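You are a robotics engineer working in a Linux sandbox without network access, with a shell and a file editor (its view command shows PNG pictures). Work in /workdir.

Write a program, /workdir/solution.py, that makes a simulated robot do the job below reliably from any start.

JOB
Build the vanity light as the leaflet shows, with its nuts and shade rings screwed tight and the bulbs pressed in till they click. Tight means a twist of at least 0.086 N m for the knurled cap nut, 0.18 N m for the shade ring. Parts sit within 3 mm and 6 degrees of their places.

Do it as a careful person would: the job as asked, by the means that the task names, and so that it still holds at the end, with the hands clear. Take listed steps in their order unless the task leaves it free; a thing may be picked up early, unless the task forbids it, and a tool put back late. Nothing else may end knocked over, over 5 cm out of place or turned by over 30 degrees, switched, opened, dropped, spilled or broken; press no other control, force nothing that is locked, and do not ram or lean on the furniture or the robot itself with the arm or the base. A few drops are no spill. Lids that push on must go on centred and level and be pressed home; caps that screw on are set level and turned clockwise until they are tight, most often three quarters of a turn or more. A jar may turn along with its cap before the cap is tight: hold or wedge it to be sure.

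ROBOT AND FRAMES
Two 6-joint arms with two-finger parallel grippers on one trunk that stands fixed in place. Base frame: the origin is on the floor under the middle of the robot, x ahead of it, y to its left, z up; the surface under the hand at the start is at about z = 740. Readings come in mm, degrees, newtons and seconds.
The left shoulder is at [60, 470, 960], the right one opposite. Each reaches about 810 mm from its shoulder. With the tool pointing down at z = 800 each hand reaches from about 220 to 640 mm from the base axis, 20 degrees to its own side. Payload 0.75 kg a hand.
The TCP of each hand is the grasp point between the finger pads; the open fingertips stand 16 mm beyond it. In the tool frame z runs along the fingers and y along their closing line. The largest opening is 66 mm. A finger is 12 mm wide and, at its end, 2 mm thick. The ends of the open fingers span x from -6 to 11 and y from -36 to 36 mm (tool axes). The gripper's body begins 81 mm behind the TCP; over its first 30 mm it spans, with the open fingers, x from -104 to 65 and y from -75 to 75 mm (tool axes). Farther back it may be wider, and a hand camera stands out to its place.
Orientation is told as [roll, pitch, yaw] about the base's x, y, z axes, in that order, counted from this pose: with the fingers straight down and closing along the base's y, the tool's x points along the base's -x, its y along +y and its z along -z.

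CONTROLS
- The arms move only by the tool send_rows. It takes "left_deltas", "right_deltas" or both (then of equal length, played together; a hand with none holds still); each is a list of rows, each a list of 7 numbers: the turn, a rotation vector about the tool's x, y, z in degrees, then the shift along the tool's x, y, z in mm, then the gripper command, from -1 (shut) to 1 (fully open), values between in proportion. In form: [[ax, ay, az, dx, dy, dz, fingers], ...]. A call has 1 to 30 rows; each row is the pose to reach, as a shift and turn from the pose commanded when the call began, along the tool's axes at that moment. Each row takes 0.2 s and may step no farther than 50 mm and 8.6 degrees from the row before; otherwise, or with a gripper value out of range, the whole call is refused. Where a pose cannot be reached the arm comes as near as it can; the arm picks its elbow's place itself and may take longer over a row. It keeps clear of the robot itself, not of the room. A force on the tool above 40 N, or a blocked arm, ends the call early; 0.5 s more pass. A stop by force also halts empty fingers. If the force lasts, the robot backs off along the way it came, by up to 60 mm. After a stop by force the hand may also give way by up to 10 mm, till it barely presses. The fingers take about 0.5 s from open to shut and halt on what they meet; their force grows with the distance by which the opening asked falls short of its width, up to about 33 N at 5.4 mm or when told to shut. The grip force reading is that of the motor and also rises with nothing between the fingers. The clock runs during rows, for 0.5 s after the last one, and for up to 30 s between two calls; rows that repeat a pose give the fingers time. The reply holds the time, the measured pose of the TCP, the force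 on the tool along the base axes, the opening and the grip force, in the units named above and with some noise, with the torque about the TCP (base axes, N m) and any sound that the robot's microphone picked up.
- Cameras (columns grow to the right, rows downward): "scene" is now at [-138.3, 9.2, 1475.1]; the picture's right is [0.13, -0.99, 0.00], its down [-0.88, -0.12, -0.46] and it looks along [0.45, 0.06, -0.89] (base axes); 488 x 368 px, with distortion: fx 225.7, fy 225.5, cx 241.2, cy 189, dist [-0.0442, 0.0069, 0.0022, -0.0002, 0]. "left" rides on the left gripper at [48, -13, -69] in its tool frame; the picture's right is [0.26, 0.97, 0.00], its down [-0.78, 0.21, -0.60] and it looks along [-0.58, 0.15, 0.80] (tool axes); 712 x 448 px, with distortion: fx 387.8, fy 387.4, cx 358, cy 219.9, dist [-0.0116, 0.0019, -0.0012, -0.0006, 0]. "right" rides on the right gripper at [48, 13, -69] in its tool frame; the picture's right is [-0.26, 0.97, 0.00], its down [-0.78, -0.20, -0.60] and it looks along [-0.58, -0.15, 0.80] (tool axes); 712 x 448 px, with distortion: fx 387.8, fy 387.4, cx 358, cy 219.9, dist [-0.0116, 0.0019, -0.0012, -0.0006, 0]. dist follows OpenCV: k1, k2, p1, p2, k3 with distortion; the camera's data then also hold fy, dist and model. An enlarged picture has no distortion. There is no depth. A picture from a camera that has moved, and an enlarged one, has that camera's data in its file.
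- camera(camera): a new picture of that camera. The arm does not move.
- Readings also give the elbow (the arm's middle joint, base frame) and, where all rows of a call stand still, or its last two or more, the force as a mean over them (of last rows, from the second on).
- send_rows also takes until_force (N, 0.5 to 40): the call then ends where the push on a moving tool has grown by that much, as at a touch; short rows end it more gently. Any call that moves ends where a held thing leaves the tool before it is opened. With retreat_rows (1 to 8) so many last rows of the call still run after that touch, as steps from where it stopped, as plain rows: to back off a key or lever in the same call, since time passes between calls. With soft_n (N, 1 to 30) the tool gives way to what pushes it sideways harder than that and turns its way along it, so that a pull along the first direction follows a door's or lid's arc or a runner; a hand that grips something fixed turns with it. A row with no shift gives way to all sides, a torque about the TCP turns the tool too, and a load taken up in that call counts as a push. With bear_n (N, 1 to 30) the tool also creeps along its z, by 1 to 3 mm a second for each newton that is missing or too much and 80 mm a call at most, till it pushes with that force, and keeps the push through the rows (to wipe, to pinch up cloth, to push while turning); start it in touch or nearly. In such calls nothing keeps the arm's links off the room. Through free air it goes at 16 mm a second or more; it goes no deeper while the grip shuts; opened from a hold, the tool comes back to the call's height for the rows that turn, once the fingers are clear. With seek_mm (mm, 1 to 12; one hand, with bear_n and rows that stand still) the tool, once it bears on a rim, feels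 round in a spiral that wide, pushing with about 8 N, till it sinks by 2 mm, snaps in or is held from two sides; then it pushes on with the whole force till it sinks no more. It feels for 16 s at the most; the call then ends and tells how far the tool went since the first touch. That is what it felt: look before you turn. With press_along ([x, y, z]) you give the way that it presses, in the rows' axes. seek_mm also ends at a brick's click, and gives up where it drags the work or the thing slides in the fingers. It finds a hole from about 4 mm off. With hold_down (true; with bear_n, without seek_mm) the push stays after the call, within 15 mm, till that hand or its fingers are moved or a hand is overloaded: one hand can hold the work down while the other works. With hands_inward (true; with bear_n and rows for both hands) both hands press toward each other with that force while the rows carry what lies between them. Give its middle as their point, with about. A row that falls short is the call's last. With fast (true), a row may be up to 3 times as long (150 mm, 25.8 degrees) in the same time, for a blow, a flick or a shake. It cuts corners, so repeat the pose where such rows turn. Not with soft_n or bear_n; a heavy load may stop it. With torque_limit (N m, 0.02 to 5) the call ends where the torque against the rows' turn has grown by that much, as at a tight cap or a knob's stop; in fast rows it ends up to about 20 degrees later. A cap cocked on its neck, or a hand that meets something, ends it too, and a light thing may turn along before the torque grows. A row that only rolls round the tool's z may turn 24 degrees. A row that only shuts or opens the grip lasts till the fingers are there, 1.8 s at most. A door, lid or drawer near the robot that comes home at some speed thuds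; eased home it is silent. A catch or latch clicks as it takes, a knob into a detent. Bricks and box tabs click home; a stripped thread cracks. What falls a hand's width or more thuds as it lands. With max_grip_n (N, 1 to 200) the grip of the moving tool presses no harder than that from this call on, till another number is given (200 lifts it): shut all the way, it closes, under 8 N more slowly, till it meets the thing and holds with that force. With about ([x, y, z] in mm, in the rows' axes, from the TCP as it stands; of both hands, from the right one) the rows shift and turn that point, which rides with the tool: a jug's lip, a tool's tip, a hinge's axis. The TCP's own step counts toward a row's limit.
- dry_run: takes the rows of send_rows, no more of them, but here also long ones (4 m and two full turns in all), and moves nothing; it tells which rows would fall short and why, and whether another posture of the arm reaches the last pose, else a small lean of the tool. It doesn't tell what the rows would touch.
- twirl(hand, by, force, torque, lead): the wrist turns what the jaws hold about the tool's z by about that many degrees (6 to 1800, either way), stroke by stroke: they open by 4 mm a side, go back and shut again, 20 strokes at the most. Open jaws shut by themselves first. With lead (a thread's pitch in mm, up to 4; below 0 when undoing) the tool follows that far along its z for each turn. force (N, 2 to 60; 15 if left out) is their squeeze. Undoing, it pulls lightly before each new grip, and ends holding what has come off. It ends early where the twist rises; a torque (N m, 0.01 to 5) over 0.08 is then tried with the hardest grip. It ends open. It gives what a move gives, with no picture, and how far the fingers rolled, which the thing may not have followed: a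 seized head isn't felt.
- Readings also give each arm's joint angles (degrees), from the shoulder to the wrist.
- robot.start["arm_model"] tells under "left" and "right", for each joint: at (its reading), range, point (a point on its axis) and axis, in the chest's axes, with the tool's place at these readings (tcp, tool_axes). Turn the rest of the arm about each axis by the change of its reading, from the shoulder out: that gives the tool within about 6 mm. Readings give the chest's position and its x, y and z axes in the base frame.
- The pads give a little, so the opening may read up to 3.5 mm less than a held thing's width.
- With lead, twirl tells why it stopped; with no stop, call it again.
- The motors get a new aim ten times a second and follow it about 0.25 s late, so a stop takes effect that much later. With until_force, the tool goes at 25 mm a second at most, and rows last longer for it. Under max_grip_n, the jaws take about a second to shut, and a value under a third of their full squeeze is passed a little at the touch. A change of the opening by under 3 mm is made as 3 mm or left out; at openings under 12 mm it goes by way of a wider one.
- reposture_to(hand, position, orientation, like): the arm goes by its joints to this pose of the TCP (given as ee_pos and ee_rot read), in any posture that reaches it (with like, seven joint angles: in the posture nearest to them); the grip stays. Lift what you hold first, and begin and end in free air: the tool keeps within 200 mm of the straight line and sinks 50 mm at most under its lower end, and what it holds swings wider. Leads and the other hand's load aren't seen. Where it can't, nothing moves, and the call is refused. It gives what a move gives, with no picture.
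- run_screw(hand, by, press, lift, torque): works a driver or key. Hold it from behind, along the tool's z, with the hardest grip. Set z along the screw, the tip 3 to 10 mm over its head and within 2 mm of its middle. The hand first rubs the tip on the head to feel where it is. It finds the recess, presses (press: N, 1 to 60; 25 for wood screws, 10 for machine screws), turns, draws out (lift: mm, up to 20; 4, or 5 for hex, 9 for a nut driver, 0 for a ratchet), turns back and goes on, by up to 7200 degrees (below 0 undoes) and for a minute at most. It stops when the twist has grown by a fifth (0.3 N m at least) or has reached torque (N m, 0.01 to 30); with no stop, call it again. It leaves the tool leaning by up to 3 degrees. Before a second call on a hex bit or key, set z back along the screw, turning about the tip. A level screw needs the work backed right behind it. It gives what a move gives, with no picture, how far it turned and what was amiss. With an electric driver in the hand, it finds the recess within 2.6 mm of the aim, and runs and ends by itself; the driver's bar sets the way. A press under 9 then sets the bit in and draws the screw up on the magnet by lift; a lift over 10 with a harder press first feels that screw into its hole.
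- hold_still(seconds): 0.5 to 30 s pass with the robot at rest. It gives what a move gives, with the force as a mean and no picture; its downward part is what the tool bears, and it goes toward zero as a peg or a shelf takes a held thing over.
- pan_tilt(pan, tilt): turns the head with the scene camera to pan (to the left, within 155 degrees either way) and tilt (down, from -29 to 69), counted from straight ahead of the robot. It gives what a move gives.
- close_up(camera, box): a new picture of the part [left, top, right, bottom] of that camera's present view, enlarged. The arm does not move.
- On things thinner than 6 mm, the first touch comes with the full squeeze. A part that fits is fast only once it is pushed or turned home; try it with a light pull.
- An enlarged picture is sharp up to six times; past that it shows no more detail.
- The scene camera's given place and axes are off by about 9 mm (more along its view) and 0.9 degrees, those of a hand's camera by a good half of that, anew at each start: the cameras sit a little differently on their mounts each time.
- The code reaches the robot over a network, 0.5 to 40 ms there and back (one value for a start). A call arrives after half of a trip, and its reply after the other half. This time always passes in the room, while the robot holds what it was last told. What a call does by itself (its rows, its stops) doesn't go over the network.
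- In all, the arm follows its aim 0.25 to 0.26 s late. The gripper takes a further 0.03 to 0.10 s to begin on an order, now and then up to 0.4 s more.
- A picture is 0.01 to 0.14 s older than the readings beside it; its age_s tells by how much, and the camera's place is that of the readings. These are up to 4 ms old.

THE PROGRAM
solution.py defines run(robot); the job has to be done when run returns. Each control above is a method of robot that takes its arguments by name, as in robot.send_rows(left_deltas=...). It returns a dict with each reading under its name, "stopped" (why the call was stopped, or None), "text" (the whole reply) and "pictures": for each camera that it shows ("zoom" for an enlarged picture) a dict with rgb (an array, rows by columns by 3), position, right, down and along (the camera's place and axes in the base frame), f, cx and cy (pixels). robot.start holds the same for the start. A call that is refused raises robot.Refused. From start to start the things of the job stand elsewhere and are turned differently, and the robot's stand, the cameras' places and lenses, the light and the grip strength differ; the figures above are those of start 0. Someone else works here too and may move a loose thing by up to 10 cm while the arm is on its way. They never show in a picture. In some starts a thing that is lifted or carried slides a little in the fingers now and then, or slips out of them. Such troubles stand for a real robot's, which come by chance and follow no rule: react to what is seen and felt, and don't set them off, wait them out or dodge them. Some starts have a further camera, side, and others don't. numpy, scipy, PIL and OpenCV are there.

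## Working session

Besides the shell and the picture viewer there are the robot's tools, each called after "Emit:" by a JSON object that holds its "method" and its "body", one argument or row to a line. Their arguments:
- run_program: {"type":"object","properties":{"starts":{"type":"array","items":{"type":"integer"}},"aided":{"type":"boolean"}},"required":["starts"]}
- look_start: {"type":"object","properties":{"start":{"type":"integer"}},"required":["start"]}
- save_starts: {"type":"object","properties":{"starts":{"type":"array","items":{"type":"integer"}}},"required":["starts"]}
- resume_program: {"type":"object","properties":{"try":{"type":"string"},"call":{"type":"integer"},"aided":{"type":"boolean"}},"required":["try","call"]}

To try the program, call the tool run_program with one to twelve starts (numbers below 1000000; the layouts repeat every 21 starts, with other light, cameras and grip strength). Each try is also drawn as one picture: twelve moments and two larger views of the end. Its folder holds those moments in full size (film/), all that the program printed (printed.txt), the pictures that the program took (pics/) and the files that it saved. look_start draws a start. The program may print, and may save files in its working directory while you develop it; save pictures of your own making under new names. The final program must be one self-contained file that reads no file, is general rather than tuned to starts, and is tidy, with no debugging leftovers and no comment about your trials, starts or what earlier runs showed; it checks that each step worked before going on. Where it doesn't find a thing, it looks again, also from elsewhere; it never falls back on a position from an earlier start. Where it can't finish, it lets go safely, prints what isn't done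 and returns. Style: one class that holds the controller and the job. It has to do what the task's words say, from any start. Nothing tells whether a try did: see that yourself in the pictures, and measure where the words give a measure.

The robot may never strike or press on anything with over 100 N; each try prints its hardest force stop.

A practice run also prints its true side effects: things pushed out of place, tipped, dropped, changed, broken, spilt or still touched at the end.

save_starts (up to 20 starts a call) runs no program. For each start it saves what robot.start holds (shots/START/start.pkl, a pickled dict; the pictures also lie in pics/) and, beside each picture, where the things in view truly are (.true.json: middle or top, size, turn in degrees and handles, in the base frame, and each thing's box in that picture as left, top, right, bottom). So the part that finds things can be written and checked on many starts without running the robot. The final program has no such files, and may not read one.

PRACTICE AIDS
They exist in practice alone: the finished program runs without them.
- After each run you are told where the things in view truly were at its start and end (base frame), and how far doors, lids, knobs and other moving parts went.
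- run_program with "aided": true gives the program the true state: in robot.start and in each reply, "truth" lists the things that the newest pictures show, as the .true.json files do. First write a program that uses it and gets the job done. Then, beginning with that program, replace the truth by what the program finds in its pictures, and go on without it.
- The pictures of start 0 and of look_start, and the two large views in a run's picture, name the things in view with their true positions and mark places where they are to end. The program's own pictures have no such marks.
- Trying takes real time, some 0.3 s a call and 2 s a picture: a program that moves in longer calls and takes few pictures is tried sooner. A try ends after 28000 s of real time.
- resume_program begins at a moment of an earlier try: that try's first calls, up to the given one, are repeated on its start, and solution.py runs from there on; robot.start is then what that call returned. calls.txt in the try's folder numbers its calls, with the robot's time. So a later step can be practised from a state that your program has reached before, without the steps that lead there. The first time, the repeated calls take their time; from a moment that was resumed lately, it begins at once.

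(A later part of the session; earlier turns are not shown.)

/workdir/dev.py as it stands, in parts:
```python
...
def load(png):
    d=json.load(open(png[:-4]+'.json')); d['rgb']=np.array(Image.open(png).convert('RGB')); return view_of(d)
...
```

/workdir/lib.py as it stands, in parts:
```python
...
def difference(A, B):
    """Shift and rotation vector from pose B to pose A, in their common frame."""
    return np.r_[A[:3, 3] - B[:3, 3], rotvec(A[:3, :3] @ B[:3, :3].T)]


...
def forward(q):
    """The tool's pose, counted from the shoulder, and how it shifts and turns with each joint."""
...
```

```bash
cd /workdir; tail -1 runs/011_start5/notes.txt; tail -1 runs/011_start12/notes.txt; ls -la --time-style=full-iso runs/011_start5 runs/011_start12| awk '{print $7,$9}' | grep -v "^00" | tr '\n' ' '; cat > an20.py <<'E'
import pickle,numpy as np,sys
from lib import *
np.set_printoptions(precision=2,suppress=True,linewidth=220,formatter={'float':lambda v:'%5.2f'%v})
D=[pickle.load(open(f'runs/011_start{s}/data.pkl','rb')) for s in (5,12)]
print()
for i in range(len(D[0])):
    tag=D[0][i][0]
    if tag[0]=='j': j=int(tag[1])-1
    if tag[0]=='z': j=-1
    if i<2: j=-1
    if j in(1,2) : print(tag.ljust(8),' | '.join(str(np.degrees(d[i][1][k][0]-d[i][1][k][1])[[1,2,4]]) for d in D for k in (0,1)))
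    elif j>=0: print(tag.ljust(8),np.array([np.degrees(d[i][1][k][0]-d[i][1][k][1])[j] for d in D for k in (0,1)]))
    else: print(tag.ljust(8),' | '.join(str(np.degrees(d[i][1][k][0]-d[i][1][k][1])[[1,2,4]]) for d in D for k in (0,1)))
E
python3 an20.py
```

```text
[109 91.1] real seconds 407
[109 92.2] real seconds 405
    14:35:51.401928726 . 14:28:12.625909375 .. 14:34:58.267441772 data.pkl 14:35:51.349928723 film 14:34:58.277926485 log.pkl 14:34:58.277926485 notes.txt 14:28:12.992691967 pics 14:28:12.958921523 printed.txt 14:28:12.634353290 solution.py       14:35:31.929927904 . 14:28:12.625909375 .. 14:34:29.103246432 data.pkl 14:35:31.909927903 film 14:34:29.113925255 log.pkl 14:34:29.113925255 notes.txt 14:27:42.020767384 pics 14:27:41.985908083 printed.txt 14:27:41.660756536 solution.py 
start    [-0.57 -0.39 -0.15] | [-0.14 -0.12 -0.05] | [-0.52 -0.67  0.17] | [-0.20 -0.04 -0.07]
hold     [-0.63 -0.30 -0.19] | [-0.13 -0.20  0.04] | [-0.58 -0.56  0.11] | [-0.20 -0.05 -0.05]
j2+      [-0.73 -0.18 -0.21] | [-0.23 -0.08 -0.09] | [-0.36 -0.84  0.17] | [-0.18 -0.15  0.02]
j2+      [-0.75 -0.09 -0.28] | [-0.13 -0.16 -0.01] | [-0.37 -0.71  0.15] | [-0.15 -0.14 -0.00]
j2+      [-0.67 -0.23 -0.12] | [-0.19 -0.16 -0.05] | [-0.45 -0.50  0.03] | [-0.17 -0.20  0.07]
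hold     [-0.77 -0.03 -0.22] | [-0.20 -0.25  0.05] | [-0.41 -0.63  0.13] | [-0.18 -0.26  0.14]
j2-      [-1.25 -0.11 -0.06] | [-0.69 -0.28  0.06] | [-0.89 -0.61  0.08] | [-0.71 -0.18 -0.21]
j2-      [-1.69 -0.88  0.35] | [-1.25 -0.21 -0.14] | [-1.39 -0.53 -0.00] | [-1.17 -0.25 -0.09]
j2-      [-2.32 -0.70 -0.00] | [-1.75 -0.20 -0.15] | [-1.92 -0.57  0.27] | [-1.66 -0.24 -0.10]
j2-      [-2.60 -1.14  0.42] | [-2.25 -0.17 -0.18] | [-2.37 -0.38 -0.06] | [-2.16 -0.20 -0.14]
j2-      [-2.90 -1.09  0.27] | [-2.56 -0.14 -0.19] | [-2.96 -0.02 -0.44] | [-2.65 -0.17 -0.28]
j2-      [-3.35 -0.41 -0.16] | [-2.43 -0.19 -0.08] | [-2.78 -0.27  0.13] | [-2.47 -0.23 -0.20]
j2-      [-3.34 -0.30 -0.39] | [-2.52 -0.16 -0.22] | [-2.95  0.01 -0.18] | [-2.56 -0.11 -0.23]
j2-      [-2.85 -0.50  0.03] | [-2.29 -0.08 -0.33] | [-3.17  0.08 -0.23] | [-2.45 -0.15 -0.10]
j2-      [-3.05 -0.62 -0.15] | [-2.63 -0.20 -0.17] | [-2.99 -0.07 -0.16] | [-2.40 -0.20 -0.00]
hold     [-3.13 -0.38 -0.32] | [-2.62 -0.14 -0.23] | [-2.73 -0.24  0.04] | [-2.31 -0.26  0.07]
j2+      [-2.34 -1.11  0.42] | [-2.10 -0.14  0.04] | [-2.19 -0.39  0.07] | [-1.78 -0.30  0.18]
j2+      [-1.88 -0.58  0.03] | [-1.60 -0.14  0.04] | [-1.76 -0.13 -0.23] | [-1.27 -0.31  0.08]
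j2+      [-1.42 -0.45 -0.05] | [-1.08 -0.17  0.05] | [-1.28  0.57 -0.72] | [-0.76 -0.35  0.11]
j2+      [-1.07  0.04 -0.29] | [-0.61 -0.15  0.06] | [-0.78  0.18 -0.23] | [-0.31 -0.29 -0.01]
j2+      [-0.52  0.05 -0.25] | [-0.29 -0.19 -0.13] | [-0.42 -0.13  0.03] | [-0.27 -0.28  0.05]
j2+      [-0.46  0.01 -0.26] | [-0.13 -0.25  0.08] | [-0.87  0.06 -0.30] | [-0.24 -0.30  0.04]
j2+      [-0.42 -0.10 -0.10] | [-0.30 -0.31  0.01] | [-0.77 -0.11 -0.34] | [-0.21 -0.35  0.06]
j2+      [-0.60 -0.18 -0.34] | [-0.40 -0.26 -0.04] | [-0.54 -0.23  0.04] | [-0.22 -0.37  0.09]
j2+      [-0.57 -0.41 -0.04] | [-0.11 -0.30  0.40] | [-1.03  0.26 -0.55] | [-0.48 -0.15 -0.07]
hold     [-0.78  0.01 -0.36] | [-0.21 -0.25  0.26] | [-1.12  0.42 -0.52] | [-0.49 -0.16 -0.05]
j3+      [-0.65 -1.00  0.53] | [-0.26 -0.19  0.25] | [-1.16  0.18  0.06] | [-0.44 -0.18  0.13]
j3+      [-0.77 -0.13 -0.12] | [-0.25 -0.17  0.33] | [-1.21  0.21 -0.23] | [-0.45  0.17 -0.03]
j3+      [-0.70  0.05 -0.07] | [-0.31 -0.02  0.22] | [-1.22 -0.28  0.18] | [-0.46  0.19 -0.03]
j3+      [-0.70  0.12 -0.03] | [-0.40  0.27 -0.18] | [-1.26  0.34 -0.51] | [-0.46  0.17 -0.11]
hold     [-0.71  0.09 -0.00] | [-0.38  0.20 -0.13] | [-1.26  0.32 -0.48] | [-0.43  0.03  0.00]
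j3-      [-1.02  0.50 -0.70] | [-0.41 -0.15 -0.24] | [-1.28  0.65 -0.79] | [-0.52 -0.25 -0.13]
j3-      [-1.10  0.36 -0.48] | [-0.46 -0.31 -0.24] | [-1.18  0.02 -0.26] | [-0.47 -0.72 -0.02]
j3-      [-1.16  0.45 -0.71] | [-0.46 -0.58  0.04] | [-1.27 -0.21  0.16] | [-0.55 -0.67 -0.08]
j3-      [-1.26  0.79 -0.85] | [-0.48 -0.61 -0.22] | [-1.24  0.49 -0.67] | [-0.55 -0.70 -0.05]
j3-      [-1.42  0.71 -0.70] | [-0.46 -0.58 -0.27] | [-1.34  0.48 -0.76] | [-0.52 -0.64 -0.04]
j3-      [-1.39  0.24 -0.57] | [-0.54 -0.57 -0.19] | [-1.34 -0.04 -0.04] | [-0.60 -0.35 -0.25]
hold     [-1.44  0.35 -0.64] | [-0.50 -0.61 -0.09] | [-1.30 -0.16  0.04] | [-0.64 -0.25 -0.31]
j3+      [-1.43  0.15 -0.04] | [-0.51 -0.23  0.24] | [-1.35  0.22 -0.19] | [-0.66  0.17 -0.31]
j3+      [-1.44  0.05  0.08] | [-0.55  0.11  0.04] | [-1.44 -0.15  0.17] | [-0.60  0.13 -0.03]
j3+      [-1.25 -0.50  0.52] | [-0.58  0.40 -0.02] | [-1.34  0.06  0.07] | [-0.58  0.34 -0.06]
j3+      [-1.43  0.07  0.23] | [-0.57  0.04  0.03] | [-1.47  0.07  0.08] | [-0.59  0.25 -0.06]
j3+      [-1.30  0.24 -0.07] | [-0.57  0.22 -0.05] | [-1.40  0.29 -0.01] | [-0.59  0.16  0.03]
j3+      [-1.39  0.46 -0.08] | [-0.56  0.16  0.10] | [-1.40 -0.14  0.32] | [-0.61  0.39  0.02]
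hold     [-1.41  0.48 -0.19] | [-0.60  0.16  0.04] | [-1.36 -0.25  0.39] | [-0.65  0.38 -0.03]
j5+      [ 0.13  0.30 -0.01  0.23]
j5+      [-0.08  0.06  0.26 -0.06]
j5+      [ 0.32  0.29 -0.03  0.22]
hold     [ 0.22  0.37 -0.05  0.27]
j5-      [-0.00  0.16 -0.25 -0.09]
j5-      [-0.70 -0.09 -0.07 -0.12]
j5-      [ 0.05 -0.33 -0.53 -0.33]
j5-      [-0.46 -0.20  0.09 -0.58]
j5-      [-0.70 -0.45 -0.36 -0.19]
hold     [-0.69 -0.43 -0.49 -0.18]
j5+      [-0.42 -0.19 -0.15  0.09]
j5+      [-0.43  0.19 -0.06  0.23]
j5+      [-0.28  0.09  0.23  0.47]
j5+      [-0.04  0.06  0.44  0.53]
j5+      [ 0.48  0.02 -0.62  0.04]
hold     [ 0.45  0.03 -0.61  0.04]
j1+      [ 0.12  0.21  0.19  0.12]
j1+      [ 0.10  0.21  0.05  0.13]
j1+      [ 0.20  0.26  0.13  0.15]
hold     [ 0.18  0.26  0.13  0.15]
j1-      [-0.03  0.05 -0.10 -0.07]
j1-      [-0.17 -0.15 -0.27 -0.25]
j1-      [-0.22 -0.10 -0.11 -0.26]
j1-      [-0.22 -0.18 -0.12 -0.24]
hold     [-0.21 -0.17 -0.10 -0.23]
j1+      [-0.01  0.03  0.10 -0.03]
j1+      [ 0.14  0.23  0.22  0.03]
j1+      [ 0.16  0.24  0.07  0.06]
j1+      [ 0.14  0.33  0.11  0.09]
hold     [ 0.13  0.32  0.10  0.08]
j4+      [ 0.22  0.15  0.13  0.24]
j4+      [ 0.08  0.39  0.18  0.15]
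j4+      [ 0.23  0.07  0.23  0.06]
hold     [ 0.23  0.07  0.23  0.06]
j4-      [-0.02 -0.18 -0.02 -0.19]
j4-      [-0.07 -0.10 -0.17 -0.44]
j4-      [-0.13 -0.35 -0.33 -0.03]
j4-      [-0.27 -0.24 -0.48 -0.24]
hold     [-0.27 -0.23 -0.48 -0.24]
j4+      [-0.02  0.02 -0.23  0.01]
j4+      [ 0.13  0.26  0.02  0.25]
j4+      [ 0.38  0.48  0.17  0.16]
j4+      [ 0.03  0.17  0.12  0.39]
hold     [ 0.03  0.17  0.12  0.39]
z45 n1   [-0.08 -1.74  0.85] | [-2.42 -0.81  0.18] | [-0.73 -0.58  0.14] | [-2.64 -0.54  0.23]
hold     [-0.20 -1.44  0.67] | [-2.44 -0.60 -0.01] | [-1.09 -0.07 -0.11] | [-2.62 -0.41  0.18]
z-35 n1  [-2.33  0.94 -0.67] | [-0.34  0.63 -0.64] | [-3.46  0.80 -0.61] | [-0.35  0.43 -0.53]
hold     [-2.48  1.00 -0.68] | [-0.50  0.59 -0.43] | [-3.21  0.41 -0.26] | [-0.40  0.23 -0.28]
z-10 n1  [-2.50  1.28 -0.75] | [-0.44  0.69 -0.59] | [-3.17  0.70 -0.50] | [-0.31  0.24 -0.38]
hold     [-2.58  1.37 -0.85] | [-0.46  0.63 -0.52] | [-3.16  0.72 -0.53] | [-0.44  0.24 -0.35]
z45 n2   [-0.29 -1.40  0.62] | [-2.55 -0.69  0.08] | [-1.50  1.08 -0.75] | [-2.62 -0.62  0.28]
hold     [-0.74 -0.32  0.09] | [-2.41 -0.71  0.06] | [-1.81  1.76 -1.22] | [-2.50 -0.70  0.35]
z-35 n2  [-2.87  1.18 -0.67] | [-0.44  0.51 -0.41] | [-3.60  1.19 -0.86] | [-0.36  0.42 -0.52]
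hold     [-2.75  0.68 -0.39] | [-0.44  0.34 -0.26] | [-3.33  0.70 -0.54] | [-0.35  0.23 -0.33]
z-10 n2  [-2.97  2.24 -1.23] | [-0.53  0.59 -0.41] | [-3.23  0.85 -0.69] | [-0.32  0.27 -0.40]
hold     [-2.89  2.02 -1.09] | [-0.52  0.47 -0.30] | [-3.08  0.59 -0.47] | [-0.33  0.22 -0.34]
z45 n4   [-2.34  2.84 -1.47] | [-2.88 -0.28  0.01] | [-0.69 -0.71  0.14] | [-2.43 -0.77  0.35]
hold     [-2.66  3.53 -1.84] | [-2.83 -0.15 -0.08] | [-0.64 -0.75  0.13] | [-2.44 -0.64  0.22]
z-35 n4  [-3.61  0.87 -0.63] | [-0.45  0.18 -0.19] | [-3.16  0.78 -0.59] | [-0.31  0.41 -0.45]
hold     [-3.57  0.83 -0.63] | [-0.53  0.23 -0.25] | [-3.32  0.91 -0.65] | [-0.37  0.42 -0.50]
z-10 n4  [-3.62  1.16 -0.81] | [-0.40  0.48 -0.43] | [-3.33  1.05 -0.68] | [-0.44  0.39 -0.40]
hold     [-3.41  0.64 -0.49] | [-0.40  0.39 -0.35] | [-3.29  0.95 -0.62] | [-0.44  0.31 -0.32]
```

```bash
cd /workdir && cat > an21.py <<'E'
import pickle,numpy as np,sys
from lib import *
np.set_printoptions(precision=2,suppress=True,linewidth=220,formatter={'float':lambda v:'%5.2f'%v})
D=[pickle.load(open(f'runs/011_start{s}/data.pkl','rb')) for s in (5,12)]
SG=np.array([-1,1,1,-1,1,-1])
def jr(x): return np.array(x[2])[[0,1,3,4,5,6]]*SG
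for d in D:
    for k in (0,1):
        A=np.array([jr(r[1][k])-np.degrees(r[1][k][1]) for r in d[:85]]); print('reading - q from pose: mean',A.mean(0),'sd',A.std(0))
        # noise of each while j1/j4 are stepped (others still)
        idx=[i for i,r in enumerate(d) if r[0][:2] in('j1','j4')]
        print('   step sd readings',np.diff([jr(d[i][1][k]) for i in idx],axis=0).std(0)/1.41,' pose-q',np.diff([np.degrees(d[i][1][k][1]) for i in idx],axis=0).std(0)/1.41)
        idx=[i for i,r in enumerate(d) if r[0]=='hold' and 20<i<90]
        print('   pose noise',np.array([difference(forward(d[i][1][k][1])[0],forward(d[i-1][1][k][1])[0])*[1,1,1,57,57,57] for i in idx]).std(0)/1.41)
for i in range(len(D[0])):
    tag=D[0][i][0]
    if tag[0]=='j': j=int(tag[1])-1
    if tag[0]=='z' or i<2: j=-1
    if j in(2,4,3): print(tag.ljust(8),np.array([np.degrees(d[i][1][k][0])[j]-jr(d[i][1][k])[j] for d in D for k in (0,1)]))
    elif j<0: print(tag.ljust(8),' | '.join(str((np.degrees(d[i][1][k][0])-jr(d[i][1][k]))[[1,2,4]]) for d in D for k in (0,1)))
E
python3 an21.py
```

```text
reading - q from pose: mean [ 0.00  0.16 -0.26  0.00  0.15  0.05] sd [ 0.04  0.07  0.13  0.03  0.08  0.04]
   step sd readings [ 0.08  0.03  0.32  0.13  0.24  0.04]  pose-q [ 0.07  0.05  0.31  0.12  0.25  0.06]
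   pose noise [ 0.12  0.06  0.14  0.01  0.04  0.00]
reading - q from pose: mean [ 0.11  0.10 -0.13 -0.51  0.08  0.65] sd [ 0.38  0.04  0.05  0.32  0.06  0.22]
   step sd readings [ 0.08  0.02  0.04  0.14  0.03  0.08]  pose-q [ 0.07  0.02  0.04  0.15  0.03  0.08]
   pose noise [ 0.14  0.05  0.14  0.00  0.05  0.00]
reading - q from pose: mean [ 0.01  0.17 -0.26  0.00  0.15  0.05] sd [ 0.04  0.07  0.12  0.04  0.08  0.02]
   step sd readings [ 0.11  0.02  0.12  0.08  0.13  0.03]  pose-q [ 0.10  0.05  0.18  0.08  0.16  0.03]
   pose noise [ 0.16  0.07  0.12  0.01  0.04  0.00]
reading - q from pose: mean [ 0.07  0.09 -0.12 -0.42  0.08  0.63] sd [ 0.40  0.05  0.05  0.36  0.05  0.22]
   step sd readings [ 0.07  0.02  0.02  0.16  0.05  0.12]  pose-q [ 0.07  0.02  0.02  0.14  0.05  0.11]
   pose noise [ 0.12  0.04  0.11  0.00  0.03  0.02]
start    [-0.78  0.04 -0.38] | [-0.24  0.10 -0.16] | [-0.58 -0.56  0.12] | [-0.24  0.10 -0.16]
hold     [-0.88  0.04 -0.38] | [-0.24  0.00 -0.16] | [-0.58 -0.56  0.12] | [-0.34  0.00 -0.06]
j3+      [-0.66 -0.10  0.54 -0.10]
j3+      [ 0.04  0.00  0.44  0.30]
j3+      [ 0.34  0.00 -0.06  0.30]
j3+      [ 0.44  0.40  0.54  0.30]
hold     [ 0.44  0.40  0.54  0.20]
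j3-      [ 0.84  0.00  0.84 -0.20]
j3-      [ 0.54 -0.20  0.44 -0.50]
j3-      [ 0.74 -0.40  0.04 -0.60]
j3-      [ 1.24 -0.40  0.74 -0.60]
j3-      [ 0.74 -0.40  0.64 -0.50]
j3-      [ 0.44 -0.50  0.14 -0.30]
hold     [ 0.44 -0.50  0.14 -0.30]
j3+      [ 0.24 -0.10  0.44  0.20]
j3+      [ 0.14  0.20 -0.06  0.30]
j3+      [-0.06  0.50  0.34  0.50]
j3+      [ 0.14  0.20  0.14  0.40]
j3+      [ 0.64  0.40  0.44  0.30]
j3+      [ 0.64  0.30  0.04  0.50]
hold     [ 0.64  0.30  0.04  0.50]
j5+      [-0.03  0.19 -0.13  0.19]
j5+      [-0.18  0.04  0.12 -0.06]
j5+      [ 0.07  0.29 -0.13  0.19]
hold     [ 0.17  0.29 -0.13  0.19]
j5-      [-0.28  0.04 -0.38 -0.06]
j5-      [-0.73 -0.21 -0.23 -0.11]
j5-      [-0.18 -0.46 -0.58 -0.36]
j5-      [-0.63 -0.31 -0.13 -0.61]
j5-      [-0.88 -0.56 -0.48 -0.36]
hold     [-0.88 -0.56 -0.48 -0.36]
j5+      [-0.53 -0.31 -0.23 -0.01]
j5+      [-0.48  0.04 -0.18  0.14]
j5+      [-0.43 -0.01 -0.03  0.29]
j5+      [-0.08  0.04  0.22  0.34]
j5+      [ 0.27 -0.01 -0.73 -0.01]
hold     [ 0.27 -0.01 -0.73 -0.01]
j4+      [ 0.25  0.75  0.05  0.65]
j4+      [ 0.00  1.00  0.20  1.30]
j4+      [ 0.25  1.75  0.25  1.85]
hold     [ 0.25  1.75  0.25  1.85]
j4-      [ 0.00  1.60  0.00  1.60]
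j4-      [-0.15  0.95 -0.15  1.35]
j4-      [-0.20  0.70 -0.40  0.40]
j4-      [-0.25  0.15 -0.45  0.15]
hold     [-0.25  0.15 -0.45  0.15]
j4+      [ 0.00  0.40 -0.20  0.40]
j4+      [ 0.15  0.65  0.05  0.65]
j4+      [ 0.40  1.00  0.20  1.30]
j4+      [ 0.05  1.75  0.15  1.55]
hold     [-0.05  1.75  0.15  1.55]
z45 n1   [-0.44 -1.06  0.43] | [-2.54 -0.59 -0.02] | [-1.04 -0.06 -0.17] | [-2.74 -0.39  0.18]
hold     [-0.54 -0.76  0.33] | [-2.54 -0.49 -0.12] | [-1.44  0.44 -0.37] | [-2.64 -0.29  0.08]
z-35 n1  [-2.66  1.49 -0.99] | [-0.44  0.81 -0.82] | [-3.66  1.19 -0.79] | [-0.44  0.51 -0.52]
hold     [-2.56  1.19 -0.79] | [-0.64  0.81 -0.62] | [-3.46  0.79 -0.49] | [-0.44  0.41 -0.32]
z-10 n1  [-2.58  1.44 -0.83] | [-0.54  0.80 -0.71] | [-3.38  0.94 -0.73] | [-0.44  0.40 -0.41]
hold     [-2.58  1.34 -0.83] | [-0.54  0.80 -0.61] | [-3.28  0.94 -0.73] | [-0.54  0.30 -0.31]
z45 n2   [-0.54 -1.06  0.43] | [-2.64 -0.59  0.08] | [-1.84  1.64 -1.07] | [-2.74 -0.59  0.28]
hold     [-1.04  0.14 -0.17] | [-2.54 -0.49 -0.02] | [-2.04  2.04 -1.37] | [-2.64 -0.49  0.18]
z-35 n2  [-3.06  1.49 -0.89] | [-0.54  0.61 -0.52] | [-3.66  1.29 -0.89] | [-0.44  0.61 -0.62]
hold     [-3.06  1.19 -0.69] | [-0.64  0.61 -0.42] | [-3.36  0.69 -0.49] | [-0.44  0.31 -0.42]
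z-10 n2  [-2.98  2.34 -1.23] | [-0.64  0.80 -0.51] | [-3.28  0.94 -0.73] | [-0.44  0.40 -0.51]
hold     [-2.98  2.24 -1.23] | [-0.64  0.70 -0.41] | [-3.28  0.84 -0.73] | [-0.44  0.40 -0.41]
z45 n4   [-2.64  3.44 -1.77] | [-3.04 -0.19 -0.02] | [-0.84 -0.56  0.13] | [-2.54 -0.59  0.28]
hold     [-2.94  4.04 -2.17] | [-2.94  0.01 -0.22] | [-0.84 -0.46  0.03] | [-2.54 -0.49  0.08]
z-35 n4  [-3.76  1.19 -0.79] | [-0.64  0.41 -0.32] | [-3.46  1.29 -0.89] | [-0.44  0.51 -0.52]
hold     [-3.76  1.09 -0.79] | [-0.64  0.31 -0.32] | [-3.36  0.99 -0.69] | [-0.44  0.41 -0.52]
z-10 n4  [-3.68  1.14 -0.83] | [-0.44  0.60 -0.41] | [-3.38  1.14 -0.73] | [-0.54  0.40 -0.41]
hold     [-3.58  0.94 -0.73] | [-0.54  0.50 -0.41] | [-3.38  1.04 -0.73] | [-0.54  0.40 -0.41]
```

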